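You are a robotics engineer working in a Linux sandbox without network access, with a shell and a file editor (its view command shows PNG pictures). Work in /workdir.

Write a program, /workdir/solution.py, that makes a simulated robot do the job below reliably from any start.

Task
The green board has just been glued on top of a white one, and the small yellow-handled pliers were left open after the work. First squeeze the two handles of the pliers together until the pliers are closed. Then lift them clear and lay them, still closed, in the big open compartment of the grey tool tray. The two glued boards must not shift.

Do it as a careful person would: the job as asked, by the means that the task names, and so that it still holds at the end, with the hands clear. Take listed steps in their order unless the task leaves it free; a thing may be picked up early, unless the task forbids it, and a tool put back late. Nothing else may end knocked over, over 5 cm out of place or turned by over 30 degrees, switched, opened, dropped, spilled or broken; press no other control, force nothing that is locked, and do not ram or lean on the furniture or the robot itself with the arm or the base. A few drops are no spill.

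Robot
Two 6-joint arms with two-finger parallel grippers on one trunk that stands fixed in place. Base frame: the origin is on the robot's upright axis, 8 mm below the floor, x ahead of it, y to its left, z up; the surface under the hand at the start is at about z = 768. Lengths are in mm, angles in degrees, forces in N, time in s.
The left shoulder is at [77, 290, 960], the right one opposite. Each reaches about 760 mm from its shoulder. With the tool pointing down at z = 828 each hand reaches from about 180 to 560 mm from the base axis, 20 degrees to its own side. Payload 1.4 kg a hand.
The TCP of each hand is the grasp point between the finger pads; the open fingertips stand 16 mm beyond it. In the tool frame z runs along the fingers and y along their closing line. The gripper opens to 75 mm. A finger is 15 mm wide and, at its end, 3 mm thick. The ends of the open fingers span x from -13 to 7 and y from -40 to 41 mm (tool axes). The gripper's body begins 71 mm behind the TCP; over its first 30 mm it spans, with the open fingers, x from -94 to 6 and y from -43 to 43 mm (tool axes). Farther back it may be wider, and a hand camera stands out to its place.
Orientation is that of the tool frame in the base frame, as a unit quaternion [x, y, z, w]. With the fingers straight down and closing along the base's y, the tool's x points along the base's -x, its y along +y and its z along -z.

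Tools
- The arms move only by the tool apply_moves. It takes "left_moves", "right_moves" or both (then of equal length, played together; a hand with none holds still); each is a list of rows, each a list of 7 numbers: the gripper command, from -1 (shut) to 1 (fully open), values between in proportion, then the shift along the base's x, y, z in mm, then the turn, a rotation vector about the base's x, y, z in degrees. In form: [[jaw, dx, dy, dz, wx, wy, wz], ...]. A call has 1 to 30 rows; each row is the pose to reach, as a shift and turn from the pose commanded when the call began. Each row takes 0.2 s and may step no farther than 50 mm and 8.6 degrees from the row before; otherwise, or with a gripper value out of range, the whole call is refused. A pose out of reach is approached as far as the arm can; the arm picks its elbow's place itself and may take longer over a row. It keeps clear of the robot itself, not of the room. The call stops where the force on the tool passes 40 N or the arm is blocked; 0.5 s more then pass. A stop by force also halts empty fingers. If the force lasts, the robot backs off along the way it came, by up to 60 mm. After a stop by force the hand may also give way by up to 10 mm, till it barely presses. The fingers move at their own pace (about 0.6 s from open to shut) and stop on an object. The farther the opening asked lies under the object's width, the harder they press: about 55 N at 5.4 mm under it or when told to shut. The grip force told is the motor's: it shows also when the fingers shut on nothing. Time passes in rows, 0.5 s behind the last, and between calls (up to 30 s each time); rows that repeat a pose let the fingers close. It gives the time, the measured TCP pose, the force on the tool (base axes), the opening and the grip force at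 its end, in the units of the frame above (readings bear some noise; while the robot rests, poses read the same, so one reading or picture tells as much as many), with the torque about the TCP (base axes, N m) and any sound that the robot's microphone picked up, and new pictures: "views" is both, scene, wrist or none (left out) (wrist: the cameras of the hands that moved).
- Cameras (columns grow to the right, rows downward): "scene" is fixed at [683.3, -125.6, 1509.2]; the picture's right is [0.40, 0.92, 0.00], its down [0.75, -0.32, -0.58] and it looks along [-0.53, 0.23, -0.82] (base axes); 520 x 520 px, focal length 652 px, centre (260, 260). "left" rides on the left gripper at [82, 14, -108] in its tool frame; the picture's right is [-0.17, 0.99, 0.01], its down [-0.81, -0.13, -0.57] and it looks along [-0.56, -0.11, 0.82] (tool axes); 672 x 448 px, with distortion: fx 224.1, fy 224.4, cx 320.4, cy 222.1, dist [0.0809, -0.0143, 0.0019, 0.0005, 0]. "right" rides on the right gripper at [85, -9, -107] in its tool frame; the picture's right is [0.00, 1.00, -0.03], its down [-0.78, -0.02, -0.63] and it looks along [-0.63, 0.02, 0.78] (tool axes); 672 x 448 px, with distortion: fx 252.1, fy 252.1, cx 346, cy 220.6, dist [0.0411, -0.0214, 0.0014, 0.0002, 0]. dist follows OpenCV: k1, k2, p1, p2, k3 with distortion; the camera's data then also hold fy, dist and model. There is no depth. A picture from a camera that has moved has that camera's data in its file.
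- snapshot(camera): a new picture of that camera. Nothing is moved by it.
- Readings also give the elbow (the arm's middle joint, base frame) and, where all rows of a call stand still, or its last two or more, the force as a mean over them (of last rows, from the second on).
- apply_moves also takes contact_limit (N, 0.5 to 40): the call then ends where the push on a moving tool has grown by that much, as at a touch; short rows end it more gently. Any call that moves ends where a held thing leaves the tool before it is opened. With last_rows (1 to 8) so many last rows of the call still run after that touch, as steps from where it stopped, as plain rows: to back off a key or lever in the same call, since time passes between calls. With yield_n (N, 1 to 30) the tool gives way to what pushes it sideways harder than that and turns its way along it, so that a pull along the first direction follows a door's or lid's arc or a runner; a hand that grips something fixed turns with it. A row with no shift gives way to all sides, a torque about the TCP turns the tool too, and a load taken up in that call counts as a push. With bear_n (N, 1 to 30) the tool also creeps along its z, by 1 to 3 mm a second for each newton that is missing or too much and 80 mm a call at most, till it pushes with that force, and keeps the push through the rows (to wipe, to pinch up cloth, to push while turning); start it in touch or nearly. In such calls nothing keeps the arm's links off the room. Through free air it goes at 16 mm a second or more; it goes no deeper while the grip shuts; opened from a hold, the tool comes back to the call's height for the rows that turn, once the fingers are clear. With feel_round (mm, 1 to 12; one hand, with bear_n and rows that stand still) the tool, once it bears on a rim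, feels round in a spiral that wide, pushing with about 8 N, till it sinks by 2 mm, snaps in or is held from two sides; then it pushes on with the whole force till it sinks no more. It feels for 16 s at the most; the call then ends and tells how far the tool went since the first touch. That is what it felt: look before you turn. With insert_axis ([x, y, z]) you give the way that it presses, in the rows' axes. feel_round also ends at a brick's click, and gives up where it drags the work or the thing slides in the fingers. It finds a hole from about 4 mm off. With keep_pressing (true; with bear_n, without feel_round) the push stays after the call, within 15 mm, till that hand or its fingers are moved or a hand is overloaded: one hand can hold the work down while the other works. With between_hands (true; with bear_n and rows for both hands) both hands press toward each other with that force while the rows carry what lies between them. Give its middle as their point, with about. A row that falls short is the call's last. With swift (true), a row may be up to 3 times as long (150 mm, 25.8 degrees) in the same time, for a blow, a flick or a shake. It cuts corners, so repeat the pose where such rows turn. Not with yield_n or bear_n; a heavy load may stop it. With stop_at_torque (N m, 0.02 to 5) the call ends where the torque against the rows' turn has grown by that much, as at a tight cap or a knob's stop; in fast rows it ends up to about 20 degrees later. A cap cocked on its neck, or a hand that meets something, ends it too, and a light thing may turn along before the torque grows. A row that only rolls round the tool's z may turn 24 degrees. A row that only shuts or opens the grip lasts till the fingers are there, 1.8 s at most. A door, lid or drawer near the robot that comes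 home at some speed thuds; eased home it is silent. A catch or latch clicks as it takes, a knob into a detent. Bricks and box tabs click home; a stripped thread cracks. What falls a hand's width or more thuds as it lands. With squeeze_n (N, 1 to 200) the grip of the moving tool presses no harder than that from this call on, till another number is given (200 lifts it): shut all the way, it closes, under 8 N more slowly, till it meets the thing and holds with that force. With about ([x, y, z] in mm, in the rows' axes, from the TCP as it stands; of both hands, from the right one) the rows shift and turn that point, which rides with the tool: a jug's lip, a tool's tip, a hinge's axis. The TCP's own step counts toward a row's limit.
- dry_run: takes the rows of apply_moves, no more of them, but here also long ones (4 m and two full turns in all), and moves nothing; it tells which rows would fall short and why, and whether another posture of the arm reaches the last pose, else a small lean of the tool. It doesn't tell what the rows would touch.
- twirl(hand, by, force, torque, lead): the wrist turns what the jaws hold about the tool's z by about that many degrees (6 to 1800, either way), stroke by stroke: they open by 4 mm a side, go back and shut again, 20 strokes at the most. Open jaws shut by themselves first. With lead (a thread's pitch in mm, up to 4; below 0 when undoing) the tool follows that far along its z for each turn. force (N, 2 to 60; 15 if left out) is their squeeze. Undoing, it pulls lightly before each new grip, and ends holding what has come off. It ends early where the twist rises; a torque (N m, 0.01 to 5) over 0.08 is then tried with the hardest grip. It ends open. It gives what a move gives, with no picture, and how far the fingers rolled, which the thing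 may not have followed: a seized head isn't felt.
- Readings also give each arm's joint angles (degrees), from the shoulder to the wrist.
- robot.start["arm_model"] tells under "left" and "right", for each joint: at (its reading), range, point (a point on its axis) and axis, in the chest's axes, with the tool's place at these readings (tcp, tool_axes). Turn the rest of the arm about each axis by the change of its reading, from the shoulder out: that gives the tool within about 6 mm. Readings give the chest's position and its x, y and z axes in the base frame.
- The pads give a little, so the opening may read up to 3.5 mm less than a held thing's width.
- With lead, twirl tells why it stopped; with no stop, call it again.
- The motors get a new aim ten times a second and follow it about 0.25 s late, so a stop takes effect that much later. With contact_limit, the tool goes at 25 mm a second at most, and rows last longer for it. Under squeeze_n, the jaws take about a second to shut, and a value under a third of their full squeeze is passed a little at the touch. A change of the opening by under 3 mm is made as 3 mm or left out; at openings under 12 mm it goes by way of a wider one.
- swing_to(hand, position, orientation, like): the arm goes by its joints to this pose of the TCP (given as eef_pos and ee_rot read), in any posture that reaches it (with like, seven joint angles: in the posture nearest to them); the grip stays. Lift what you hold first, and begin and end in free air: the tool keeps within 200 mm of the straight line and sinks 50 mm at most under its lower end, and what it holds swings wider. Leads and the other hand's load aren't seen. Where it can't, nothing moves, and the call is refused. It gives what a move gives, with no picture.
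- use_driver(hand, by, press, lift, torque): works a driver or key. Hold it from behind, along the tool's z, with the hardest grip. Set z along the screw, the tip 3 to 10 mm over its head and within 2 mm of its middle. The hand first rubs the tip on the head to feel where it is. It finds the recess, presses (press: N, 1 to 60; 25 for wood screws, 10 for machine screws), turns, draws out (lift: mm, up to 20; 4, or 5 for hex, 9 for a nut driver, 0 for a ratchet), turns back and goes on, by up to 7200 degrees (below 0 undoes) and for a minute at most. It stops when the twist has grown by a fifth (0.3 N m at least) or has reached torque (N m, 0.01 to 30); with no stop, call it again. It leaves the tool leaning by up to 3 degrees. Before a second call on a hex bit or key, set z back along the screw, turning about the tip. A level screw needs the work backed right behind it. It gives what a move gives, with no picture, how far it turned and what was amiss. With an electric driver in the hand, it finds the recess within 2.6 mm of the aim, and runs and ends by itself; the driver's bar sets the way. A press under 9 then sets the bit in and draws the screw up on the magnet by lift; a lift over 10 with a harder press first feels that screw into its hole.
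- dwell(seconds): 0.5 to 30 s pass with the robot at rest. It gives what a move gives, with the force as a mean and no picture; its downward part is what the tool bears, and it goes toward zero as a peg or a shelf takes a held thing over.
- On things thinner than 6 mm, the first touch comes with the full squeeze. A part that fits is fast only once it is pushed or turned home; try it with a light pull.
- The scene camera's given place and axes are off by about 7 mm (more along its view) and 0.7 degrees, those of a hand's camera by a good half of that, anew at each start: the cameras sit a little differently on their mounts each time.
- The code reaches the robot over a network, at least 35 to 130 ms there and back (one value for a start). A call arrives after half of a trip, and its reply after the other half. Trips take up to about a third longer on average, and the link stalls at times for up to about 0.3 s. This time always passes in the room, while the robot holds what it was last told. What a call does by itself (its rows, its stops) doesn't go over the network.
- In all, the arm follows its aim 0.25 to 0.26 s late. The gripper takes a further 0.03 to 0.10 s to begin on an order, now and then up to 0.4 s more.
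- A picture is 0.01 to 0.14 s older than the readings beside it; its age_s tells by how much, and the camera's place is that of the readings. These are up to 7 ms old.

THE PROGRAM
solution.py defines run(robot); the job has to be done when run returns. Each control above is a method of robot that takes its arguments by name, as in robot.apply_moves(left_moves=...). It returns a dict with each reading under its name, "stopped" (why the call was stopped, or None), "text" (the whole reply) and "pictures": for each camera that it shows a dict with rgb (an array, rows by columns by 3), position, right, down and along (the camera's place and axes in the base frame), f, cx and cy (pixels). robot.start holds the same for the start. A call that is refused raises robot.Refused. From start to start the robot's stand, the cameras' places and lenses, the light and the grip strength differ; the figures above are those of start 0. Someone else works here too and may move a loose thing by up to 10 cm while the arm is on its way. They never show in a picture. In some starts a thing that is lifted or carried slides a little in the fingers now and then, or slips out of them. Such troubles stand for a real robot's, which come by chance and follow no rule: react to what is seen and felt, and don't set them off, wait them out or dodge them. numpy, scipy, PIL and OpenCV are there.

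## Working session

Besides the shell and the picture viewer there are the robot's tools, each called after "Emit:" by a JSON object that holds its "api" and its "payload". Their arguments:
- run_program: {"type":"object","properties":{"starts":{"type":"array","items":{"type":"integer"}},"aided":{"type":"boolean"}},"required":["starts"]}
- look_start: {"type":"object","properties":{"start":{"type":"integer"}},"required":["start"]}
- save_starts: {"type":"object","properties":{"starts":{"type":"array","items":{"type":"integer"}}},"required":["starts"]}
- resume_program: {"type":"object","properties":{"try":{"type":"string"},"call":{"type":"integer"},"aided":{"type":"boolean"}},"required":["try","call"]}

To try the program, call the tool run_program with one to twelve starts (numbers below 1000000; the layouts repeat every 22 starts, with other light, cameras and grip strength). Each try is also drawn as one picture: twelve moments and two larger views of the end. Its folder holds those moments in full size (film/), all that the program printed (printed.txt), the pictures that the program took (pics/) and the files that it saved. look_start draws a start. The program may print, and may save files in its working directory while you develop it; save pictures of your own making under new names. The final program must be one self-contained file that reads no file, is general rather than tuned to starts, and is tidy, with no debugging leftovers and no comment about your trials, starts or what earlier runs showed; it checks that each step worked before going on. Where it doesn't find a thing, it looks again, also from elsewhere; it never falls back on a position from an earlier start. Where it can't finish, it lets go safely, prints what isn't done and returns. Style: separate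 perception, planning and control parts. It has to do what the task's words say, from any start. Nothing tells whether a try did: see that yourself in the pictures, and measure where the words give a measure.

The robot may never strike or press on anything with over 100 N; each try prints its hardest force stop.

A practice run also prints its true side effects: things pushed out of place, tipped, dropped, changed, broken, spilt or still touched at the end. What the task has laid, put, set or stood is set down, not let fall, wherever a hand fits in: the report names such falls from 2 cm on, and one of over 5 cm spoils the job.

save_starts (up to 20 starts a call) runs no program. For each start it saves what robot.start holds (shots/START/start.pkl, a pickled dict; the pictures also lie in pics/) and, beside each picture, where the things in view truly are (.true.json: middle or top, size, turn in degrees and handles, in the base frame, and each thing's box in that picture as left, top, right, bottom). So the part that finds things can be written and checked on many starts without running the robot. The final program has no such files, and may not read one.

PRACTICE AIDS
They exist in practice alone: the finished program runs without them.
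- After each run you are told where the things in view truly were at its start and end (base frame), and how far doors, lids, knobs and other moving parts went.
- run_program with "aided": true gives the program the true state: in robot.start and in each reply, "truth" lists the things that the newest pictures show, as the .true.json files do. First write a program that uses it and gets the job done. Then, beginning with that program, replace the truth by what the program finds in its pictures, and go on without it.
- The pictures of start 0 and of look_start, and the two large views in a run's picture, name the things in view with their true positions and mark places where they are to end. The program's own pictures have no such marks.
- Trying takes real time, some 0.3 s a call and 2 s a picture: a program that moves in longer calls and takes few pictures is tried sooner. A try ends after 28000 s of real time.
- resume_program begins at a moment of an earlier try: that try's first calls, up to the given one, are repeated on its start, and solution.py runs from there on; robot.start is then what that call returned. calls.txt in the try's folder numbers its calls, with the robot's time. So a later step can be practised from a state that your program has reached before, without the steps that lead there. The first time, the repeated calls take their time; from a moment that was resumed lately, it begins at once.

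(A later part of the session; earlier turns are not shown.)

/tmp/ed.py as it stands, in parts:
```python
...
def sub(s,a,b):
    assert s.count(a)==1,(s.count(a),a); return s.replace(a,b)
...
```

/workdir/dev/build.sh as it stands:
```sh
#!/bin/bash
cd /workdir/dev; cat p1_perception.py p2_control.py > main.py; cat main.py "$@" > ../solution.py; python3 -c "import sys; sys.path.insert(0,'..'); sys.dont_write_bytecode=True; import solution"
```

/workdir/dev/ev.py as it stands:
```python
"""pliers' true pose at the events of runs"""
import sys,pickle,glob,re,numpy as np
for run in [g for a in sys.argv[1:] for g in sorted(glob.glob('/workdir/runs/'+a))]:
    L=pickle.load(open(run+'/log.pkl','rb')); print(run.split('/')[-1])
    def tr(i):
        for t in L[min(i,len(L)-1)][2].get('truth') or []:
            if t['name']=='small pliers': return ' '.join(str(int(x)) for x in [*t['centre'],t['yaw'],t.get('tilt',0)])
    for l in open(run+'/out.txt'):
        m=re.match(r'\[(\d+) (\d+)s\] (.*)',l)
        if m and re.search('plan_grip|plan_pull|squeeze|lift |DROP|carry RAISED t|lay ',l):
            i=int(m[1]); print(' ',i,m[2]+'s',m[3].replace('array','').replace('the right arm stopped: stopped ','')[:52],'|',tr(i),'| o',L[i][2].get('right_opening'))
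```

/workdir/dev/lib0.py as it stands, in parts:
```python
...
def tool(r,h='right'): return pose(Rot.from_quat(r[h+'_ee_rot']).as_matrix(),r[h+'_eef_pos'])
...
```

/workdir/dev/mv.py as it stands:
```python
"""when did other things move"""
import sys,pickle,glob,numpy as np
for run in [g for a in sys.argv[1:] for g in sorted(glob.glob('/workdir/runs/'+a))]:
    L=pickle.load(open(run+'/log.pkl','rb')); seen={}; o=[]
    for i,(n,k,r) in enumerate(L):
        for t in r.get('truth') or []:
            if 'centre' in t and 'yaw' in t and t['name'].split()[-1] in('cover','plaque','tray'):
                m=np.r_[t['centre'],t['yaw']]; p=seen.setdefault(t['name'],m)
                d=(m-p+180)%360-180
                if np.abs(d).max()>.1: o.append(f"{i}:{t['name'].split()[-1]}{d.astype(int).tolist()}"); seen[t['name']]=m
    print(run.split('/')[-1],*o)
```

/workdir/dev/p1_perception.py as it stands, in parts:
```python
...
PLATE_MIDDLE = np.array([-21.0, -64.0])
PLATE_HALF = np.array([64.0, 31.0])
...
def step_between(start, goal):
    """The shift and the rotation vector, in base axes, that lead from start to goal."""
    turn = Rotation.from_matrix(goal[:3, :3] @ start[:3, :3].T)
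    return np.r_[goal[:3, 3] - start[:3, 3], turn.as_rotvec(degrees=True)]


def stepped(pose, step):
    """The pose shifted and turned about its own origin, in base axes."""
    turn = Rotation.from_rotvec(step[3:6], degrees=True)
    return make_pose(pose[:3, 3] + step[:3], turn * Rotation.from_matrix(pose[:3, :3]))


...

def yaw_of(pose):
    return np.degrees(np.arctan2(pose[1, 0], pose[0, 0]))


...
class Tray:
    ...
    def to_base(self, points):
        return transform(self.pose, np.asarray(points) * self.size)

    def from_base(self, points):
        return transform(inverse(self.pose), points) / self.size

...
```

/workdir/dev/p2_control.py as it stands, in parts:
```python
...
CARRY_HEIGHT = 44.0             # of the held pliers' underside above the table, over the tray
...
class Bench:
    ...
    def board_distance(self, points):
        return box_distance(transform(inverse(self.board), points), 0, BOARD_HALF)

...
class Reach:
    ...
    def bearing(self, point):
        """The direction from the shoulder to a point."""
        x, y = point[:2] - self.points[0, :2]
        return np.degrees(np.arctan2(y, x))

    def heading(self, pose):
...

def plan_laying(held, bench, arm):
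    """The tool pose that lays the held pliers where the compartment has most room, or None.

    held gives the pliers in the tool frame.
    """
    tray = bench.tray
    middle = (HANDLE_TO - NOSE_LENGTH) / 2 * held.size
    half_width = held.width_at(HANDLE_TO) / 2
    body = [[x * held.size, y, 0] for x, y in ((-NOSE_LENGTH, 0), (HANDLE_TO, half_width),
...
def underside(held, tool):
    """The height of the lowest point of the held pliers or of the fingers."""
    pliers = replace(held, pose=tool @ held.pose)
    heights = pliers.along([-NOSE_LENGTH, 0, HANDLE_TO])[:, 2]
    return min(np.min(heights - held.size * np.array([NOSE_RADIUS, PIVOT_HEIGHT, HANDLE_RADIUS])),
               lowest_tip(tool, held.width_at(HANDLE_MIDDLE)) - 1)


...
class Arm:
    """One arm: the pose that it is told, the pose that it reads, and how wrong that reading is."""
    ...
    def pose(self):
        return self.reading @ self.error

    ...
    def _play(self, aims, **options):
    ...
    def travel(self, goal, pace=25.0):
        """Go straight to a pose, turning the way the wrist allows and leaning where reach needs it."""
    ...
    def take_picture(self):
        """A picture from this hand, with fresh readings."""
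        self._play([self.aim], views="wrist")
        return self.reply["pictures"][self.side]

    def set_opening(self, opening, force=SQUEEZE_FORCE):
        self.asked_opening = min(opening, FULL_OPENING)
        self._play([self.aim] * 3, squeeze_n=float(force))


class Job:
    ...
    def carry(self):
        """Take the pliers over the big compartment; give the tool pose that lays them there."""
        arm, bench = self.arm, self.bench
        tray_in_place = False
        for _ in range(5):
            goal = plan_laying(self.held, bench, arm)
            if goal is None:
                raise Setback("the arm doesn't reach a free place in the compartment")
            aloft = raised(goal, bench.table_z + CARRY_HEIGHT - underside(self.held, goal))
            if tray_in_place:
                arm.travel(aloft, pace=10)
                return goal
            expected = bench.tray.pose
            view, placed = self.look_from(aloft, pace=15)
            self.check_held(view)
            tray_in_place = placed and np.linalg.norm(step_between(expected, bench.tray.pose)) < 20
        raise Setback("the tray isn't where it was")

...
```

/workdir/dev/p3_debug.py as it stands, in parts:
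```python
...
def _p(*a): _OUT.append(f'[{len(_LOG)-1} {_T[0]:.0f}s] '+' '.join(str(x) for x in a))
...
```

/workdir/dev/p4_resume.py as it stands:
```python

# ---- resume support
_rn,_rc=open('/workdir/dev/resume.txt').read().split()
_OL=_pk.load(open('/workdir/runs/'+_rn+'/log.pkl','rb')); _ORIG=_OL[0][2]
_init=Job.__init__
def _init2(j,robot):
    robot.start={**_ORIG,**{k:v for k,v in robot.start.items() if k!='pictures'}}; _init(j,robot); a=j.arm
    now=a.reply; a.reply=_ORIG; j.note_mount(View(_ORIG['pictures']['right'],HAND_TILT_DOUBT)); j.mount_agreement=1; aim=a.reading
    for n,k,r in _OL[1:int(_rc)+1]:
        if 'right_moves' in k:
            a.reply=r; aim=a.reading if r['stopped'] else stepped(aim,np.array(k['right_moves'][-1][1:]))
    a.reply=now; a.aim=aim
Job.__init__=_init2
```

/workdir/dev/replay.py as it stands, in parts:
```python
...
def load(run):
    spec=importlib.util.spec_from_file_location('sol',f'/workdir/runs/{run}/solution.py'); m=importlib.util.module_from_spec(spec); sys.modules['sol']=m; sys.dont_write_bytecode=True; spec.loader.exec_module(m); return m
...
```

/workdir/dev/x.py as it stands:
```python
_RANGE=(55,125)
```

View /tmp/a.png

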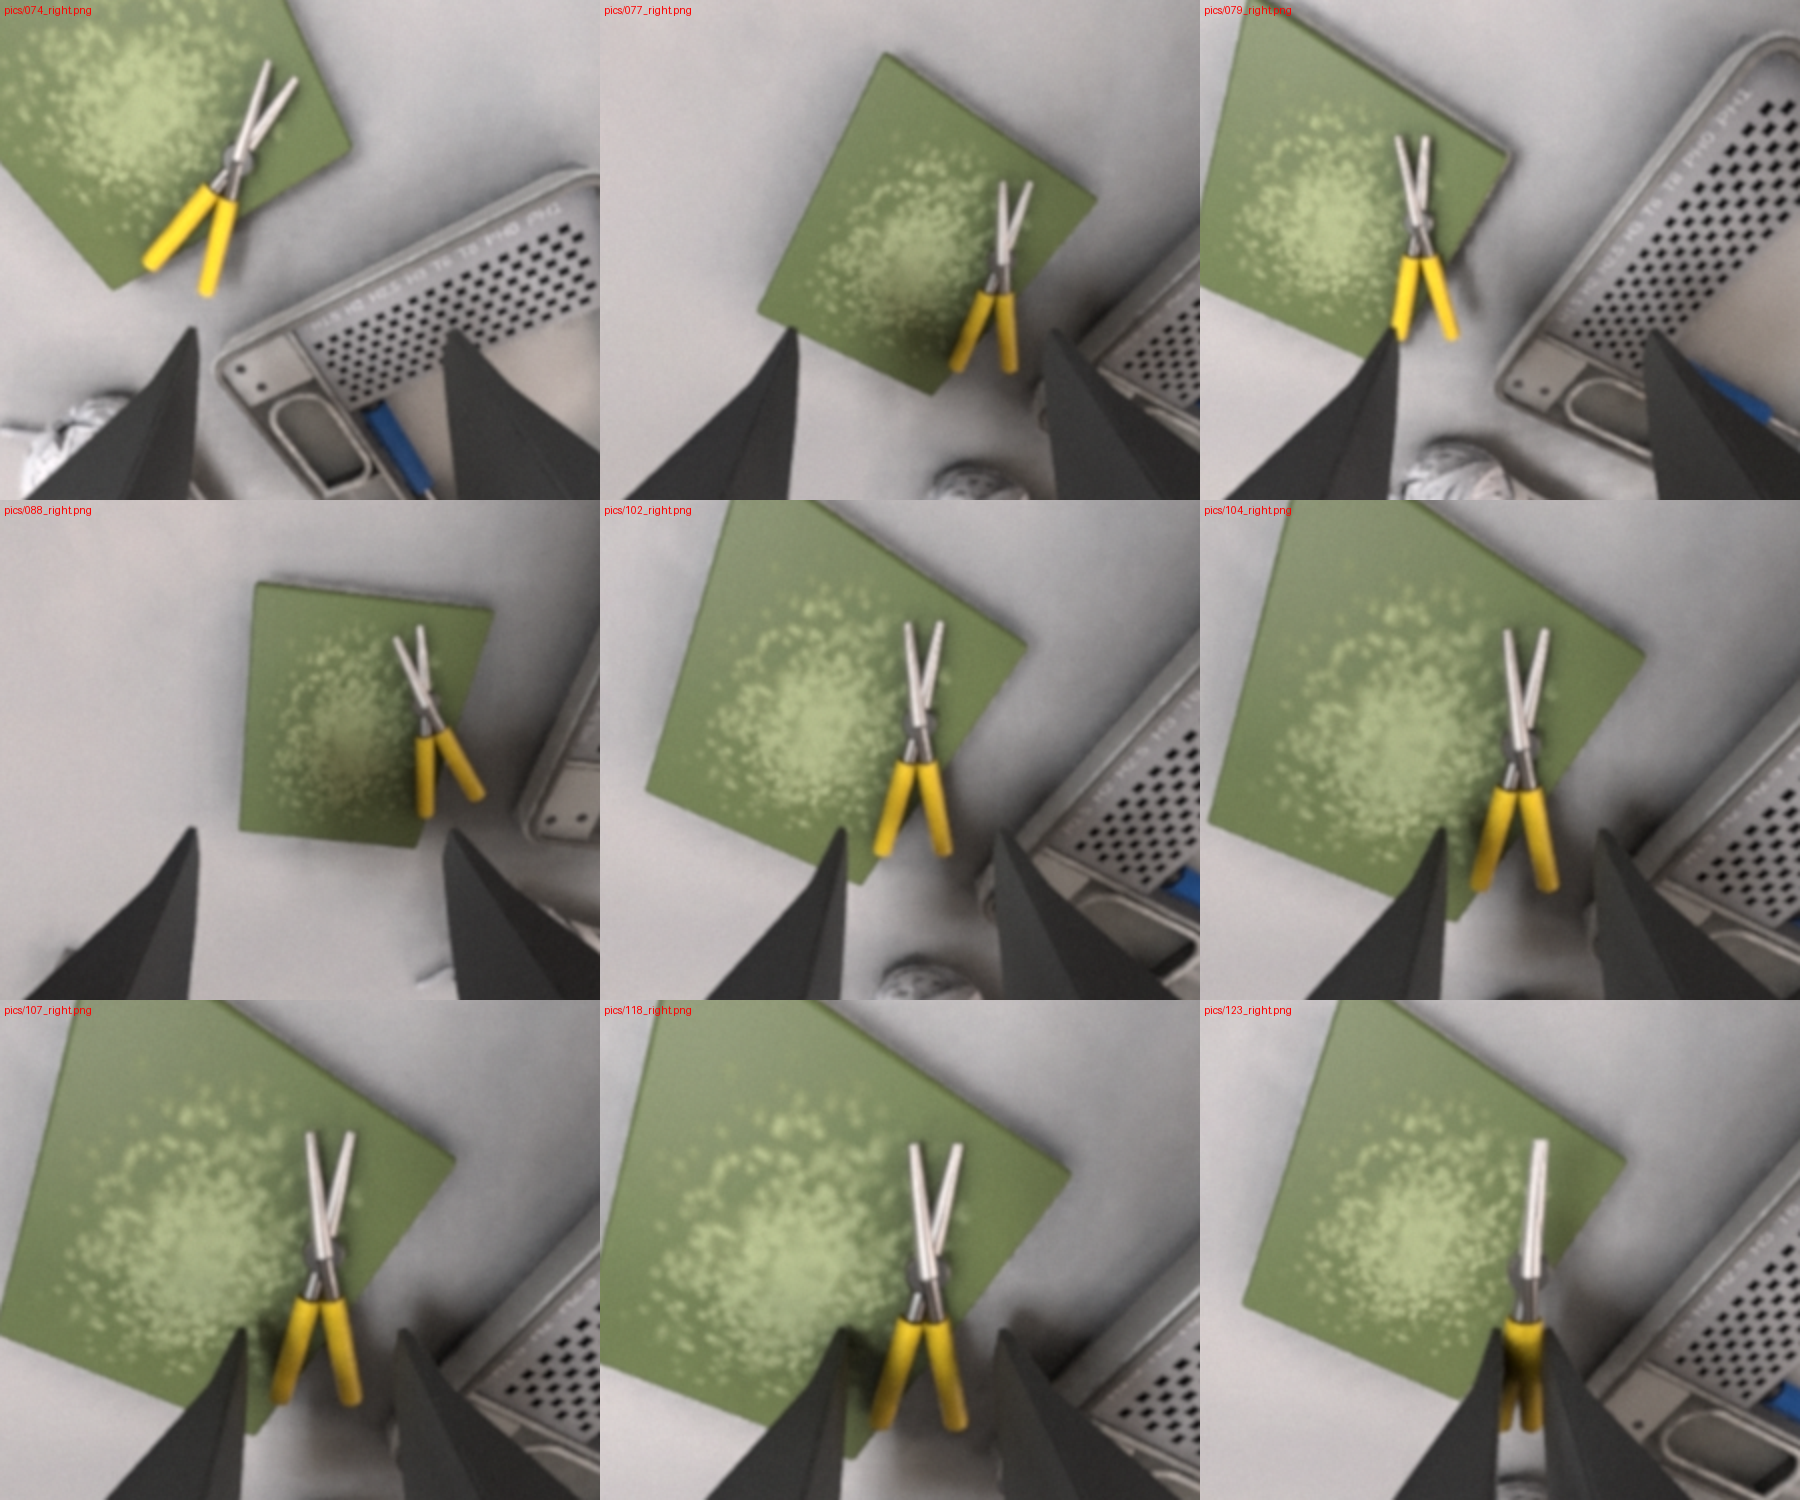

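```bash
cd /workdir/dev && sed -i 's/a.reply=now; a.aim=aim/a.reply=now; a.aim=aim if int(_rc) else a.reading/' p4_resume.py && echo "033_start106 0" > resume.txt && ./build.sh p3_debug.py p4_resume.py
```

```text
(no output)
```

Emit:
{"api": "resume_program", "payload": {"try": "032_start106", "call": 57, "aided": true}}

```text
start 106: the program ran to its end; ended at 193 s after 66 calls; force stops 0; side effects: pliers tipped; picture: runs/034_start106/film.png
truly, at the start (base frame, mm): small pliers middle [331.0, -172.0, 785.0], turned 173.0 degrees; pliers handle middle [326.0, -161.0, 786.0], turned to -0.0 degrees (shut -16.0, open 3.0); grey tool tray top [287.0, 66.0, 760.0], turned 173.0 degrees; green printed cover middle [331.0, -172.0, 775.0], turned 173.0 degrees; white printed plaque middle [331.0, -172.0, 763.0], turned 173.0 degrees; grey tool tray middle [305.0, 31.0, 770.0], turned 173.0 degrees; blue screwdriver middle [343.0, 57.0, 768.0], turned 173.0 degrees; white yarn skein middle [482.0, -23.0, 796.0], turned -18.0 degrees; crochet hook middle [428.0, 134.0, 760.0], turned 173.0 degrees; yarn end middle [516.0, -86.0, 763.0]; white yarn length middle [521.0, 142.0, 764.0]; tweezer leg middle [557.0, 30.0, 762.0], turned to -0.0 degrees (shut 0.0, open 6.0); black tweezers middle [559.0, 36.0, 763.0], turned 173.0 degrees; white printed bracket middle [570.0, -362.0, 778.0], turned 173.0 degrees; hex driver middle [588.0, 111.0, 763.0], turned 173.0 degrees
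truly, at the end (base frame, mm): small pliers middle [279.0, 73.0, 765.0], turned -80.0 degrees; pliers handle middle [287.0, 74.0, 765.0], turned to -16.0 degrees (shut -16.0, open 3.0); grey tool tray top [287.0, 69.0, 760.0], turned 174.0 degrees; green printed cover middle [330.0, -174.0, 775.0], turned 174.0 degrees; white printed plaque middle [331.0, -172.0, 763.0], turned 173.0 degrees; blue screwdriver middle [344.0, 59.0, 768.0], turned 174.0 degrees; grey tool tray middle [306.0, 34.0, 770.0], turned 174.0 degrees; crochet hook middle [428.0, 134.0, 760.0], turned 173.0 degrees; white yarn skein middle [482.0, -23.0, 796.0], turned -18.0 degrees; white yarn length middle [521.0, 142.0, 764.0]; tweezer leg middle [557.0, 30.0, 762.0], turned to -0.0 degrees (shut 0.0, open 6.0); black tweezers middle [559.0, 36.0, 763.0], turned 173.0 degrees; yarn end middle [516.0, -86.0, 763.0]; hex driver middle [588.0, 111.0, 763.0], turned 173.0 degrees
truly, parts that move: pliers handle turns from -16 (shut) to 3 (open) degrees: -0 at the start, -16 to -0 on the way, -16 at the end; tweezer leg turns from 0 (shut) to 6 (open) degrees: -0 at the start, -0 to -0 on the way, -0 at the end
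Done: the pliers lie closed in the tray's big compartment.
```

```bash
cd /workdir/dev && python3 mv.py '034*'; python3 ev.py '034*'; cut -c1-190 ../runs/034_start106/out.txt | head -30; python3 -c "
import pickle
L=pickle.load(open('../runs/034_start106/log.pkl','rb'))
for i in range(0,5):
    for t in L[i][2].get('truth') or []:
        if 'plier' in t['name'] or 'cover' in t['name'] or 'tray' in t['name']: print(i,{k:v for k,v in t.items() if k in('name','centre','yaw','tilt','angle','at')})
"
```

```text
034_start106
034_start106
  14 112s plan_grip (20, 41.9, ([19.2,  0. , -2.8]), 180, 0) | 324 -132 785 -93 179 | o 75.0
  35 141s squeeze ok | 324 -134 786 -101 179 | o 11.1
  37 144s lift ok | 320 -136 829 -101 177 | o 11.1
  58 180s lay ok | 279 73 765 -80 179 | o 25.2
  65 190s plan_grip (20, 33.8, ([18.5, -0. , -4.6]), 180, 0) | 279 73 765 -80 179 | o 75.0
[0 0s] find_fingers [-1.8  1.5 -3.6  0.3  0.2 -0.2] 1.00
[8 102s] survey [ 317.3 -163.2  775.6] tray [309.4  46.  771.6] -10.4 1.041
[10 106s] fit_pliers 1 [ 301.3 -130.1  780.6] yaw 18.4 slope 0.0 size 0.967 spread 11.9 
[12 108s] look True err [ 0.1  2.9 -4.4 -2.1  0.1  0. ] tips above table 86.1 tilt 2.7 lag -2.8 tcp [ 326.1 -156.   856.2]
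[14 112s] look True err [ 8.3  1.3 -5.7 -2.4  0.1 -0.3] tips above table 94.3 tilt 0.6 lag 1.2 tcp [313.1 -97.3 863.2]
[14 112s] fit_pliers 2 [ 311.4 -135.1  782.6] yaw 17.8 slope -1.8 size 0.959 spread 12.4 
[14 112s] find_pliers ok
[14 112s] plan_grip (20, 41.9, array([19.2,  0. , -2.8]), 180, 0)
[17 117s] look True err [ 2.9  2.  -4.6 -2.6 -0.2 -0.2] tips above table 72.8 tilt 1.1 lag 2.9 tcp [ 325.8 -128.3  841.5]
[17 117s] fit_pliers 1 [ 312.3 -134.4  780.4] yaw 18.2 slope 0.0 size 0.943 spread 13.1 
[19 121s] look True err [ 3.3  2.2 -4.6 -2.3 -0.2 -0. ] tips above table 47.1 tilt 0.8 lag 2.2 tcp [ 327.8 -128.7  815.8]
[19 121s] fit_pliers 1 [ 312.  -134.6  780.4] yaw 18.0 slope 0.0 size 0.955 spread 12.9 
[21 125s] look True err [ 3.4  1.8 -4.5 -2.2 -0.1  0. ] tips above table 38.2 tilt 0.6 lag 3.3 tcp [ 332.6 -127.1  806.8]
[21 125s] fit_pliers 1 [ 311.9 -134.9  780.4] yaw 18.3 slope 0.0 size 0.954 spread 12.8 
[31 135s] lower 12.2 False lag 3.4 f [-0.4, -0.2, 0.7]
[33 136s] look True err [ 3.3  2.  -4.5 -2.4 -0.   0. ] tips above table 26.0 tilt 0.6 lag 1.1 tcp [ 329.9 -129.   794.7]
[33 136s] fit_pliers 1 [ 311.9 -135.2  780.4] yaw 18.8 slope 0.0 size 0.950 spread 12.8 
[33 136s] approach ok
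[35 141s] squeeze ok
[37 144s] look True err [ 3.2  1.9 -4.9 -2.  -0.2 -0.1] tips above table 69.3 tilt 1.0 lag -6.5 tcp [ 325.4 -131.3  837.9]
[37 144s] fit_pliers 1 [ 307.2 -137.   826.6] yaw 18.5 slope -5.3 size 0.950 spread 4.5 
[37 144s] check_held opening 11.1 force 9.1 held [17.9 -0.4 14.4] yaw 179.5 slope 0.1 size 0.950 spread 4.5 
[37 144s] lift ok
[37 144s] plan_laying [297.8  75.8 773.6] heading 39 tilt 0.4
[39 153s] look True err [ 2.3  3.6 -7.  -2.6 -1.  -0.1] tips above table 45.5 tilt 0.2 lag 1.4 tcp [297.7  74.9 813.9]
[39 153s] fit_pliers 1 [282.   64.3 801.3] yaw 37.8 slope -2.7 size 0.950 spread 4.5 
[39 153s] check_held opening 11.1 force 8.8 held [17.9 -0.4 14.4] yaw 179.5 slope 0.1 size 0.950 spread 4.5 
[39 153s] plan_laying [274.8  79.2 773.6] heading 39 tilt 0.4
[41 159s] look True err [ 2.6  4.7 -8.  -2.7 -0.9 -0. ] tips above table 37.5 tilt 1.4 lag -7.5 tcp [274.9  76.5 806.1]
[41 159s] fit_pliers 1 [259.6  65.2 794.1] yaw 38.6 slope -4.4 size 0.950 spread 4.5 
0 {'name': 'small pliers', 'centre': [324.0, -132.0, 785.0], 'yaw': -93.0, 'tilt': 179}
0 {'name': 'pliers handle', 'centre': [334.0, -138.0, 785.0]}
0 {'name': 'grey tool tray', 'yaw': 174.0}
0 {'name': 'green printed cover', 'centre': [330.0, -174.0, 775.0], 'yaw': 174.0, 'tilt': 0}
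0 {'name': 'grey tool tray', 'centre': [306.0, 34.0, 770.0], 'yaw': 174.0, 'tilt': 0}
1 {'name': 'small pliers', 'centre': [324.0, -132.0, 785.0], 'yaw': -93.0, 'tilt': 179}
1 {'name': 'pliers handle', 'centre': [334.0, -138.0, 785.0]}
1 {'name': 'grey tool tray', 'yaw': 174.0}
1 {'name': 'green printed cover', 'centre': [330.0, -174.0, 775.0], 'yaw': 174.0, 'tilt': 0}
1 {'name': 'grey tool tray', 'centre': [306.0, 34.0, 770.0], 'yaw': 174.0, 'tilt': 0}
2 {'name': 'small pliers', 'centre': [324.0, -132.0, 785.0], 'yaw': -93.0, 'tilt': 179}
2 {'name': 'pliers handle', 'centre': [334.0, -138.0, 785.0]}
2 {'name': 'grey tool tray', 'yaw': 174.0}
2 {'name': 'green printed cover', 'centre': [330.0, -174.0, 775.0], 'yaw': 174.0, 'tilt': 0}
2 {'name': 'grey tool tray', 'centre': [306.0, 34.0, 770.0], 'yaw': 174.0, 'tilt': 0}
3 {'name': 'small pliers', 'centre': [324.0, -132.0, 785.0], 'yaw': -93.0, 'tilt': 179}
3 {'name': 'pliers handle', 'centre': [334.0, -138.0, 785.0]}
3 {'name': 'grey tool tray', 'yaw': 174.0}
3 {'name': 'green printed cover', 'centre': [330.0, -174.0, 775.0], 'yaw': 174.0, 'tilt': 0}
3 {'name': 'grey tool tray', 'centre': [306.0, 34.0, 770.0], 'yaw': 174.0, 'tilt': 0}
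4 {'name': 'small pliers', 'centre': [324.0, -132.0, 785.0], 'yaw': -93.0, 'tilt': 179}
4 {'name': 'pliers handle', 'centre': [334.0, -138.0, 785.0]}
4 {'name': 'grey tool tray', 'yaw': 174.0}
4 {'name': 'green printed cover', 'centre': [330.0, -174.0, 775.0], 'yaw': 174.0, 'tilt': 0}
4 {'name': 'grey tool tray', 'centre': [306.0, 34.0, 770.0], 'yaw': 174.0, 'tilt': 0}
```

```bash
cd /workdir/dev && cp p1_perception.py p1_v2.py && cp p2_control.py p2_v2.py && python3 - <<'E'
import pickle,glob,re,numpy as np
# true tilt of the held pliers at check_held events
T=[]
for run in sorted(glob.glob('/workdir/runs/02[789]*')+glob.glob('/workdir/runs/03[013]*')):
    L=pickle.load(open(run+'/log.pkl','rb')); o=[]
    for l in open(run+'/out.txt'):
        m=re.match(r'\[(\d+) (\d+)s\] check_held opening',l)
        if m:
            for t in L[int(m[1])][2].get('truth') or []:
                if t['name']=='small pliers': o.append(t.get('tilt'))
    print(run.split('/')[-1],o)
E
cat /tmp/ed.py
```

```text
027_start20 [1, 3, 3]
027_start22 [1, 3, 3]
027_start24 [1, 1, 1, 1]
027_start25 [3, 4, 3]
027_start28 [1, 4, 4]
027_start39 [1, 2, 4]
028_start29 [1, 1, 1]
028_start30 [1, 3, 1]
028_start31 [1, 2, 3]
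028_start32 [1, 16, 3, 2]
028_start33 [1, 6, 5]
028_start34 [1, 1, 2, 3]
028_start35 [1, 2, 1]
028_start36 [2, 1, 1]
029_start37 [1, 2, 1, 1]
029_start38 [1, 10, 9, 10]
029_start40 [1, 1, 2, 5]
029_start41 [1, 3, 3, 0]
029_start42 [1, 1, 2, 0]
029_start43 [1, 4, 4, 4]
030_start44 [1, 178, 171, 172]
030_start45 [1, 1, 2, 2]
030_start46 [1, 4, 7, 7, 8]
030_start47 [1, 7, 2, 7]
030_start48 [2, 1, 2, 4]
030_start49 [1, 158, 169, 168]
030_start50 [1, 2, 6, 6]
030_start51 [1, 8, 2, 2]
031_start49 [1, 1, 2, 2]
031_start52 [1, 173, 6, 8, 8]
031_start53 [3, 178, 179, 179]
031_start54 [1, 1, 2, 4]
031_start55 [178, 156, 174, 175]
031_start56 [1, 179, 178, 180]
031_start57 [2, 152, 174, 176]
031_start58 [1, 1, 0, 2]
033_start106 [1, 2, 2, 1]
import re
def sub(s,a,b):
    assert s.count(a)==1,(s.count(a),a); return s.replace(a,b)
def between(s,a,b,new):
    i=s.index(a); j=s.index(b,i); return s[:i]+new+s[j:]
```

```bash
cd /workdir/dev && python3 - <<'E'
import sys; sys.path.insert(0,'/tmp')
from ed import *
s=open('p2_control.py').read()
s=sub(s,'def plan_laying(held, bench, arm):','''def plan_crossing(held, bench, tool):
    """Tool poses that lead from over the boards, low and lengthwise, across the gap to the tray.

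    Pliers that fall on this way come to lie across the gap instead of tumbling into it.
    """
    here, inner = tool[:3, 3], PLATE_HALF - 20
    if bench.board_distance(here) > 0:
        return []
    entry = np.clip(bench.tray.from_base(here)[:2], PLATE_MIDDLE - inner, PLATE_MIDDLE + inner)
    way = (bench.tray.to_base([*entry, 0]) - here)[:2]
    turn = (direction_of(way) - yaw_of(tool @ held.pose) + 90) % 180 - 90
    sink = underside(held, tool) - bench.table_z - CARRY_HEIGHT
    return [stepped(tool, [*part * way, -sink, 0, 0, turn]) for part in (0.2, 1.0)]


def plan_laying(held, bench, arm):''')
s=sub(s,'''        x, y = point[:2] - self.points[0, :2]
        return np.degrees(np.arctan2(y, x))
''','''        return direction_of(point[:2] - self.points[0, :2])
''')
s=sub(s,'''        tray_in_place = False
        for _ in range(5):''','''        for pose in plan_crossing(self.held, bench, arm.pose):
            arm.travel(pose, pace=12)
        tray_in_place = False
        for _ in range(5):''')
open('p2_control.py','w').write(s)
s=open('p1_perception.py').read()
s=sub(s,'''def yaw_of(pose):
    return np.degrees(np.arctan2(pose[1, 0], pose[0, 0]))
''','''def direction_of(vector):
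    return np.degrees(np.arctan2(vector[1], vector[0]))


def yaw_of(pose):
    return direction_of(pose[:, 0])
''')
open('p1_perception.py','w').write(s)
E
cat > drop.py <<'E'

# ---- induced drop
_carry=Job.carry; _play=Arm._play; _D={}
def _c(j):
    if 'd' not in _D:
        _D['d']=np.random.default_rng(int(abs(sum(j.robot.start['right_eef_pos']))*10)).uniform(*_RANGE); _D['on']=j.arm.aim.copy()
    try: return _carry(j)
    finally: _D.pop('on',None)
def _pl(a,aims,**k):
    if 'on' in _D:
        n=sum(np.linalg.norm((x-_D['on'])[:2,3])<_D['d'] for x in aims)
        if n<len(aims):
            _D.pop('on'); aims=aims[:n+3]
            a.reply=a.robot.apply_moves(right_moves=[[-1.0 if i<n else -0.4,*step_between(a.aim,x).tolist()] for i,x in enumerate(aims)])
            a.aim=a.reading if a.reply['stopped'] else aims[-1]; a.set_opening(0); a.take_picture(); _p('DROP',round(_D['d']))
            raise (Failure if _STOP else Setback)('induced drop')
    return _play(a,aims,**k)
Job.carry=_c; Arm._play=_pl
E
echo "_RANGE=(40,105); _STOP=True" > x.py; ./build.sh p3_debug.py drop.py x.py; python3 ev.py '031*' | grep -E 'start|DROP'
```

```text
031_start49
  33 60s DROP 85 | 325 -88 790 -171 1 | o 0.0
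031_start52
  30 56s DROP 85 | 355 -94 774 -122 179 | o 0.0
031_start53
  29 54s DROP 75 | 274 -87 765 -105 179 | o 0.0
031_start54
  31 55s DROP 89 | 308 -111 789 180 1 | o 0.0
031_start55
  115 185s DROP 86 | 440 -91 775 -58 153 | o 0.0
031_start56
  54 100s DROP 61 | 281 -150 756 -62 179 | o 0.0
031_start57
  30 54s DROP 69 | 399 -111 785 -28 154 | o 0.0
031_start58
  30 55s DROP 101 | 366 0 783 -168 1 | o 0.0
```

Emit:
{"api": "run_program", "payload": {"starts": [49,52,53,54,55,56,57,58], "aided": true}}

```text
start 49: the program ran to its end; ended at 59 s after 35 calls; force stops 0; side effects: none; picture: runs/035_start49/film.png
truly, at the start (base frame, mm): small pliers middle [355.0, -150.0, 790.0], turned -176.0 degrees; pliers handle middle [349.0, -141.0, 790.0], turned to -0.0 degrees (shut -16.0, open 3.0); grey tool tray top [270.0, 75.0, 764.0], turned -176.0 degrees; green printed cover middle [355.0, -150.0, 780.0], turned -176.0 degrees; white printed plaque middle [355.0, -150.0, 768.0], turned -176.0 degrees; grey tool tray middle [294.0, 45.0, 775.0], turned -176.0 degrees; blue screwdriver middle [326.0, 76.0, 773.0], turned -176.0 degrees; white yarn skein middle [477.0, 24.0, 801.0], turned -7.0 degrees; crochet hook middle [396.0, 168.0, 765.0], turned -176.0 degrees; white yarn length middle [480.0, 188.0, 769.0]; yarn end middle [522.0, -32.0, 768.0]; tweezer leg middle [541.0, 90.0, 766.0], turned to -0.0 degrees (shut 0.0, open 6.0); black tweezers middle [542.0, 96.0, 768.0], turned -176.0 degrees; hex driver middle [557.0, 175.0, 768.0], turned -176.0 degrees; white printed bracket middle [625.0, -294.0, 783.0], turned -176.0 degrees
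truly, at the end (base frame, mm): small pliers middle [333.0, -88.0, 784.0], turned -121.0 degrees; pliers handle middle [327.0, -85.0, 781.0], turned to -16.0 degrees (shut -16.0, open 3.0); grey tool tray top [269.0, 77.0, 764.0], turned -176.0 degrees; green printed cover middle [355.0, -151.0, 780.0], turned -176.0 degrees; white printed plaque middle [355.0, -150.0, 768.0], turned -176.0 degrees; grey tool tray middle [293.0, 47.0, 775.0], turned -176.0 degrees; blue screwdriver middle [326.0, 77.0, 773.0], turned -176.0 degrees; white yarn skein middle [477.0, 24.0, 801.0], turned -7.0 degrees; yarn end middle [522.0, -32.0, 768.0]; crochet hook middle [396.0, 168.0, 765.0], turned -176.0 degrees; tweezer leg middle [541.0, 90.0, 766.0], turned to -0.0 degrees (shut 0.0, open 6.0); black tweezers middle [542.0, 96.0, 768.0], turned -176.0 degrees; white yarn length middle [480.0, 188.0, 769.0]; hex driver middle [557.0, 175.0, 768.0], turned -176.0 degrees; white printed bracket middle [625.0, -294.0, 783.0], turned -176.0 degrees
truly, parts that move: pliers handle turns from -16 (shut) to 3 (open) degrees: -0 at the start, -16 to -0 on the way, -16 at the end; tweezer leg turns from 0 (shut) to 6 (open) degrees: -0 at the start, -0 to -0 on the way, -0 at the end
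Not done: the pliers don't lie closed in the tray, because induced drop.

start 52: the program ran to its end; ended at 56 s after 33 calls; force stops 0; side effects: none; picture: runs/035_start52/film.png
truly, at the start (base frame, mm): small pliers middle [377.0, -155.0, 798.0], turned -178.0 degrees; pliers handle middle [370.0, -144.0, 798.0], turned to -0.0 degrees (shut -16.0, open 3.0); grey tool tray top [299.0, 73.0, 772.0], turned -178.0 degrees; green printed cover middle [377.0, -155.0, 787.0], turned -178.0 degrees; white printed plaque middle [377.0, -155.0, 775.0], turned -178.0 degrees; grey tool tray middle [322.0, 42.0, 782.0], turned -178.0 degrees; blue screwdriver middle [354.0, 71.0, 780.0], turned -178.0 degrees; crochet hook middle [428.0, 162.0, 772.0], turned -178.0 degrees; white yarn skein middle [504.0, 15.0, 808.0], turned -9.0 degrees; white yarn length middle [518.0, 179.0, 776.0]; yarn end middle [548.0, -43.0, 775.0]; tweezer leg middle [571.0, 78.0, 773.0], turned to -0.0 degrees (shut 0.0, open 6.0); black tweezers middle [572.0, 84.0, 775.0], turned -178.0 degrees; white printed bracket middle [641.0, -308.0, 792.0], turned -178.0 degrees; hex driver middle [590.0, 162.0, 775.0], turned -178.0 degrees
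truly, at the end (base frame, mm): small pliers middle [359.0, -103.0, 798.0], turned -141.0 degrees; pliers handle middle [353.0, -96.0, 798.0], turned to -16.0 degrees (shut -16.0, open 3.0); grey tool tray top [299.0, 73.0, 772.0], turned -178.0 degrees; green printed cover middle [377.0, -155.0, 787.0], turned -178.0 degrees; white printed plaque middle [377.0, -155.0, 775.0], turned -178.0 degrees; grey tool tray middle [322.0, 42.0, 782.0], turned -178.0 degrees; blue screwdriver middle [354.0, 71.0, 780.0], turned -178.0 degrees; white yarn skein middle [504.0, 15.0, 808.0], turned -9.0 degrees; yarn end middle [548.0, -43.0, 775.0]; crochet hook middle [428.0, 162.0, 772.0], turned -178.0 degrees; tweezer leg middle [571.0, 78.0, 773.0], turned to -0.0 degrees (shut 0.0, open 6.0); black tweezers middle [572.0, 84.0, 775.0], turned -178.0 degrees; white yarn length middle [518.0, 179.0, 776.0]; hex driver middle [590.0, 162.0, 775.0], turned -178.0 degrees; white printed bracket middle [641.0, -308.0, 792.0], turned -178.0 degrees
truly, parts that move: pliers handle turns from -16 (shut) to 3 (open) degrees: -0 at the start, -16 to -0 on the way, -16 at the end; tweezer leg turns from 0 (shut) to 6 (open) degrees: -0 at the start, -0 to -0 on the way, -0 at the end
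Not done: the pliers don't lie closed in the tray, because induced drop.

start 53: the program ran to its end; ended at 57 s after 35 calls; force stops 0; side effects: none; picture: runs/035_start53/film.png
truly, at the start (base frame, mm): small pliers middle [347.0, -143.0, 789.0], turned -180.0 degrees; pliers handle middle [340.0, -132.0, 789.0], turned to -0.0 degrees (shut -16.0, open 3.0); grey tool tray top [274.0, 87.0, 763.0], turned -180.0 degrees; green printed cover middle [347.0, -143.0, 778.0], turned -180.0 degrees; white printed plaque middle [347.0, -143.0, 766.0], turned -180.0 degrees; grey tool tray middle [296.0, 56.0, 773.0], turned -180.0 degrees; blue screwdriver middle [331.0, 85.0, 771.0], turned -180.0 degrees; white yarn skein middle [478.0, 24.0, 799.0], turned -11.0 degrees; crochet hook middle [406.0, 172.0, 763.0], turned -180.0 degrees; white printed bracket middle [607.0, -302.0, 784.0], turned -180.0 degrees; white yarn length middle [485.0, 189.0, 767.0]; yarn end middle [520.0, -35.0, 766.0]; tweezer leg middle [560.0, 64.0, 764.0], turned to -0.0 degrees (shut 0.0, open 6.0); black tweezers middle [563.0, 68.0, 766.0], turned 163.0 degrees; hex driver middle [567.0, 169.0, 766.0], turned -180.0 degrees
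truly, at the end (base frame, mm): small pliers middle [332.0, -92.0, 789.0], turned -136.0 degrees; pliers handle middle [326.0, -86.0, 790.0], turned to -16.0 degrees (shut -16.0, open 3.0); grey tool tray top [274.0, 87.0, 763.0], turned -180.0 degrees; green printed cover middle [347.0, -143.0, 778.0], turned -180.0 degrees; white printed plaque middle [347.0, -143.0, 766.0], turned -180.0 degrees; grey tool tray middle [296.0, 56.0, 773.0], turned -180.0 degrees; blue screwdriver middle [331.0, 85.0, 771.0], turned -180.0 degrees; white yarn skein middle [478.0, 24.0, 799.0], turned -11.0 degrees; yarn end middle [520.0, -35.0, 766.0]; crochet hook middle [406.0, 172.0, 763.0], turned -180.0 degrees; tweezer leg middle [560.0, 64.0, 764.0], turned to -0.0 degrees (shut 0.0, open 6.0); black tweezers middle [563.0, 68.0, 766.0], turned 163.0 degrees; white yarn length middle [485.0, 189.0, 767.0]; hex driver middle [567.0, 169.0, 766.0], turned -180.0 degrees; white printed bracket middle [607.0, -302.0, 784.0], turned -180.0 degrees
truly, parts that move: pliers handle turns from -16 (shut) to 3 (open) degrees: -0 at the start, -16 to -0 on the way, -16 at the end; tweezer leg turns from 0 (shut) to 6 (open) degrees: -0 at the start, -0 to -0 on the way, -0 at the end
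Not done: the pliers don't lie closed in the tray, because induced drop.

start 54: the program ran to its end; ended at 54 s after 33 calls; force stops 0; side effects: none; picture: runs/035_start54/film.png
truly, at the start (base frame, mm): small pliers middle [332.0, -195.0, 789.0], turned 175.0 degrees; pliers handle middle [327.0, -184.0, 789.0], turned to -0.0 degrees (shut -16.0, open 3.0); grey tool tray top [287.0, 35.0, 763.0], turned 175.0 degrees; green printed cover middle [332.0, -195.0, 779.0], turned 175.0 degrees; white printed plaque middle [332.0, -195.0, 767.0], turned 175.0 degrees; grey tool tray middle [306.0, 1.0, 773.0], turned 175.0 degrees; blue screwdriver middle [336.0, 32.0, 772.0], turned 175.0 degrees; white yarn skein middle [478.0, -41.0, 799.0], turned -16.0 degrees; crochet hook middle [418.0, 114.0, 763.0], turned 175.0 degrees; white printed bracket middle [578.0, -376.0, 783.0], turned 175.0 degrees; white yarn length middle [502.0, 129.0, 767.0]; yarn end middle [515.0, -103.0, 767.0]; tweezer leg middle [551.0, 15.0, 765.0], turned to -0.0 degrees (shut 0.0, open 6.0); black tweezers middle [553.0, 21.0, 767.0], turned 175.0 degrees; hex driver middle [579.0, 97.0, 767.0], turned 175.0 degrees
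truly, at the end (base frame, mm): small pliers middle [328.0, -127.0, 789.0], turned -149.0 degrees; pliers handle middle [323.0, -120.0, 789.0], turned to -16.0 degrees (shut -16.0, open 3.0); grey tool tray top [287.0, 35.0, 763.0], turned 175.0 degrees; green printed cover middle [332.0, -195.0, 779.0], turned 175.0 degrees; white printed plaque middle [332.0, -195.0, 767.0], turned 175.0 degrees; grey tool tray middle [306.0, 2.0, 773.0], turned 175.0 degrees; blue screwdriver middle [336.0, 32.0, 772.0], turned 175.0 degrees; white yarn skein middle [478.0, -41.0, 799.0], turned -16.0 degrees; yarn end middle [515.0, -103.0, 767.0]; crochet hook middle [418.0, 114.0, 763.0], turned 175.0 degrees; tweezer leg middle [551.0, 15.0, 765.0], turned to -0.0 degrees (shut 0.0, open 6.0); black tweezers middle [553.0, 21.0, 767.0], turned 175.0 degrees; white yarn length middle [502.0, 129.0, 767.0]; hex driver middle [579.0, 97.0, 767.0], turned 175.0 degrees; white printed bracket middle [578.0, -376.0, 783.0], turned 175.0 degrees
truly, parts that move: pliers handle turns from -16 (shut) to 3 (open) degrees: -0 at the start, -16 to -0 on the way, -16 at the end; tweezer leg turns from 0 (shut) to 6 (open) degrees: -0 at the start, -0 to -0 on the way, -0 at the end
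Not done: the pliers don't lie closed in the tray, because induced drop.

start 55: the program ran to its end; ended at 58 s after 34 calls; force stops 0; side effects: none; picture: runs/035_start55/film.png
truly, at the start (base frame, mm): small pliers middle [415.0, -150.0, 780.0], turned 174.0 degrees; pliers handle middle [410.0, -138.0, 781.0], turned to -0.1 degrees (shut -16.0, open 3.0); grey tool tray top [376.0, 84.0, 755.0], turned 175.0 degrees; green printed cover middle [415.0, -150.0, 770.0], turned 174.0 degrees; white printed plaque middle [415.0, -150.0, 758.0], turned 174.0 degrees; grey tool tray middle [394.0, 51.0, 765.0], turned 175.0 degrees; blue screwdriver middle [424.0, 78.0, 763.0], turned 174.0 degrees; crochet hook middle [509.0, 157.0, 755.0], turned 174.0 degrees; white yarn skein middle [564.0, 1.0, 791.0], turned -17.0 degrees; white yarn length middle [599.0, 170.0, 759.0]; white printed bracket middle [655.0, -337.0, 774.0], turned 174.0 degrees; tweezer leg middle [639.0, 55.0, 757.0], turned to -0.0 degrees (shut 0.0, open 6.0)
truly, at the end (base frame, mm): small pliers middle [414.0, -95.0, 781.0], turned -150.0 degrees; pliers handle middle [410.0, -88.0, 781.0], turned to -16.0 degrees (shut -16.0, open 3.0); grey tool tray top [376.0, 84.0, 755.0], turned 175.0 degrees; green printed cover middle [415.0, -150.0, 770.0], turned 174.0 degrees; white printed plaque middle [415.0, -150.0, 758.0], turned 174.0 degrees; grey tool tray middle [394.0, 51.0, 765.0], turned 175.0 degrees; blue screwdriver middle [424.0, 78.0, 763.0], turned 174.0 degrees; white yarn skein middle [564.0, 1.0, 791.0], turned -17.0 degrees; yarn end middle [599.0, -62.0, 758.0]; crochet hook middle [509.0, 157.0, 755.0], turned 174.0 degrees;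 tweezer leg middle [639.0, 55.0, 757.0], turned to -0.0 degrees (shut 0.0, open 6.0); black tweezers middle [641.0, 61.0, 758.0], turned 173.0 degrees; white yarn length middle [599.0, 170.0, 759.0]; hex driver middle [670.0, 136.0, 758.0], turned 174.0 degrees; white printed bracket middle [655.0, -337.0, 774.0], turned 174.0 degrees
truly, parts that move: pliers handle turns from -16 (shut) to 3 (open) degrees: -0.1 at the start, -16 to -0.1 on the way, -16 at the end; tweezer leg turns from 0 (shut) to 6 (open) degrees: -0 at the start, -0 to -0 on the way, -0 at the end
Not done: the pliers don't lie closed in the tray, because induced drop.

start 56: the program ran to its end; ended at 84 s after 53 calls; force stops 0; side effects: none; picture: runs/035_start56/film.png
truly, at the start (base frame, mm): small pliers middle [375.0, -205.0, 780.0], turned 177.0 degrees; pliers handle middle [369.0, -194.0, 780.0], turned to -0.0 degrees (shut -16.0, open 3.0); grey tool tray top [316.0, 28.0, 754.0], turned 177.0 degrees; green printed cover middle [375.0, -205.0, 770.0], turned 177.0 degrees; white printed plaque middle [375.0, -205.0, 758.0], turned 177.0 degrees; grey tool tray middle [335.0, -4.0, 764.0], turned 177.0 degrees; blue screwdriver middle [370.0, 22.0, 762.0], turned 177.0 degrees; crochet hook middle [450.0, 107.0, 754.0], turned 177.0 degrees; white yarn skein middle [515.0, -45.0, 790.0], turned -14.0 degrees; white yarn length middle [524.0, 126.0, 759.0]; yarn end middle [554.0, -107.0, 757.0]; tweezer leg middle [586.0, 13.0, 756.0], turned to -0.0 degrees (shut 0.0, open 6.0); hex driver middle [612.0, 95.0, 757.0], turned 177.0 degrees; white printed bracket middle [626.0, -378.0, 773.0], turned 177.0 degrees
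truly, at the end (base frame, mm): small pliers middle [326.0, -136.0, 772.0], turned -117.0 degrees; pliers handle middle [319.0, -133.0, 770.0], turned to -16.0 degrees (shut -16.0, open 3.0); grey tool tray top [316.0, 28.0, 754.0], turned 177.0 degrees; green printed cover middle [375.0, -205.0, 770.0], turned 177.0 degrees; white printed plaque middle [375.0, -205.0, 758.0], turned 177.0 degrees; grey tool tray middle [335.0, -4.0, 764.0], turned 177.0 degrees; blue screwdriver middle [370.0, 23.0, 762.0], turned 177.0 degrees; white yarn skein middle [515.0, -45.0, 790.0], turned -14.0 degrees; yarn end middle [554.0, -107.0, 757.0]; crochet hook middle [450.0, 107.0, 754.0], turned 177.0 degrees; tweezer leg middle [586.0, 13.0, 756.0], turned to -0.0 degrees (shut 0.0, open 6.0); black tweezers middle [588.0, 19.0, 758.0], turned 177.0 degrees; white yarn length middle [524.0, 126.0, 759.0]; hex driver middle [612.0, 95.0, 757.0], turned 177.0 degrees; white printed bracket middle [626.0, -378.0, 773.0], turned 177.0 degrees
truly, parts that move: pliers handle turns from -16 (shut) to 3 (open) degrees: -0 at the start, -16 to -0 on the way, -16 at the end; tweezer leg turns from 0 (shut) to 6 (open) degrees: -0 at the start, -0 to -0 on the way, -0 at the end
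Not done: the pliers don't lie closed in the tray, because induced drop.

start 57: the program ran to its end; ended at 54 s after 33 calls; force stops 0; side effects: pliers tipped; picture: runs/035_start57/film.png
truly, at the start (base frame, mm): small pliers middle [393.0, -171.0, 790.0], turned -178.0 degrees; pliers handle middle [386.0, -160.0, 790.0], turned to -0.0 degrees (shut -16.0, open 3.0); grey tool tray top [322.0, 46.0, 764.0], turned -168.0 degrees; green printed cover middle [393.0, -171.0, 780.0], turned -178.0 degrees; white printed plaque middle [393.0, -171.0, 768.0], turned -178.0 degrees; blue screwdriver middle [369.0, 55.0, 772.0], turned -178.0 degrees; grey tool tray middle [348.0, 21.0, 774.0], turned -168.0 degrees; crochet hook middle [443.0, 146.0, 764.0], turned -178.0 degrees; white yarn skein middle [519.0, 0.0, 800.0], turned -9.0 degrees; white yarn length middle [535.0, 166.0, 768.0]; yarn end middle [563.0, -58.0, 767.0]; tweezer leg middle [586.0, 63.0, 766.0], turned to -0.0 degrees (shut 0.0, open 6.0); black tweezers middle [587.0, 69.0, 768.0], turned -178.0 degrees; white printed bracket middle [658.0, -322.0, 785.0], turned -178.0 degrees; hex driver middle [604.0, 148.0, 767.0], turned -178.0 degrees
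truly, at the end (base frame, mm): small pliers middle [400.0, -113.0, 784.0], turned -56.0 degrees; pliers handle middle [395.0, -106.0, 786.0], turned to -16.0 degrees (shut -16.0, open 3.0); grey tool tray top [321.0, 47.0, 764.0], turned -168.0 degrees; green printed cover middle [393.0, -171.0, 780.0], turned -178.0 degrees; white printed plaque middle [393.0, -171.0, 768.0], turned -178.0 degrees; grey tool tray middle [348.0, 21.0, 774.0], turned -168.0 degrees; blue screwdriver middle [369.0, 56.0, 772.0], turned -178.0 degrees; white yarn skein middle [519.0, 0.0, 800.0], turned -9.0 degrees; yarn end middle [563.0, -58.0, 767.0]; crochet hook middle [443.0, 146.0, 764.0], turned -178.0 degrees; tweezer leg middle [586.0, 63.0, 766.0], turned to -0.0 degrees (shut 0.0, open 6.0); black tweezers middle [587.0, 69.0, 768.0], turned -178.0 degrees; white yarn length middle [535.0, 166.0, 768.0]; hex driver middle [604.0, 148.0, 767.0], turned -178.0 degrees; white printed bracket middle [658.0, -322.0, 785.0], turned -178.0 degrees
truly, parts that move: pliers handle turns from -16 (shut) to 3 (open) degrees: -0 at the start, -16 to -0 on the way, -16 at the end; tweezer leg turns from 0 (shut) to 6 (open) degrees: -0 at the start, -0 to -0 on the way, -0 at the end
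Not done: the pliers don't lie closed in the tray, because induced drop.

start 58: the program ran to its end; ended at 59 s after 37 calls; force stops 0; side effects: none; picture: runs/035_start58/film.png
truly, at the start (base frame, mm): small pliers middle [412.0, -75.0, 783.0], turned -174.0 degrees; pliers handle middle [405.0, -65.0, 784.0], turned to -0.1 degrees (shut -16.0, open 3.0); grey tool tray top [320.0, 143.0, 758.0], turned -175.0 degrees; green printed cover middle [412.0, -76.0, 773.0], turned -174.0 degrees; white printed plaque middle [412.0, -76.0, 761.0], turned -174.0 degrees; grey tool tray middle [344.0, 114.0, 767.0], turned -175.0 degrees; blue screwdriver middle [373.0, 149.0, 766.0], turned -174.0 degrees; crochet hook middle [441.0, 244.0, 758.0], turned -174.0 degrees; white yarn skein middle [527.0, 103.0, 794.0], turned -5.0 degrees; white yarn length middle [521.0, 275.0, 762.0]; tweezer leg middle [595.0, 164.0, 759.0], turned to -0.0 degrees (shut 0.0, open 6.0); hex driver middle [602.0, 257.0, 761.0], turned -174.0 degrees; white printed bracket middle [686.0, -209.0, 777.0], turned -174.0 degrees
truly, at the end (base frame, mm): small pliers middle [381.0, -10.0, 783.0], turned -133.0 degrees; pliers handle middle [375.0, -4.0, 784.0], turned to -16.0 degrees (shut -16.0, open 3.0); grey tool tray top [320.0, 143.0, 758.0], turned -175.0 degrees; green printed cover middle [412.0, -76.0, 773.0], turned -174.0 degrees; white printed plaque middle [412.0, -76.0, 761.0], turned -174.0 degrees; grey tool tray middle [344.0, 114.0, 767.0], turned -175.0 degrees; blue screwdriver middle [373.0, 149.0, 766.0], turned -174.0 degrees; white yarn skein middle [527.0, 103.0, 794.0], turned -5.0 degrees; yarn end middle [575.0, 48.0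, 761.0]; crochet hook middle [441.0, 244.0, 758.0], turned -174.0 degrees; tweezer leg middle [595.0, 164.0, 759.0], turned to -0.0 degrees (shut 0.0, open 6.0); black tweezers middle [596.0, 170.0, 761.0], turned -178.0 degrees; white yarn length middle [521.0, 275.0, 762.0]; hex driver middle [602.0, 257.0, 761.0], turned -174.0 degrees
truly, parts that move: pliers handle turns from -16 (shut) to 3 (open) degrees: -0.1 at the start, -16 to -0.1 on the way, -16 at the end; tweezer leg turns from 0 (shut) to 6 (open) degrees: -0 at the start, -0 to -0 on the way, -0 at the end
Not done: the pliers don't lie closed in the tray, because induced drop.
```

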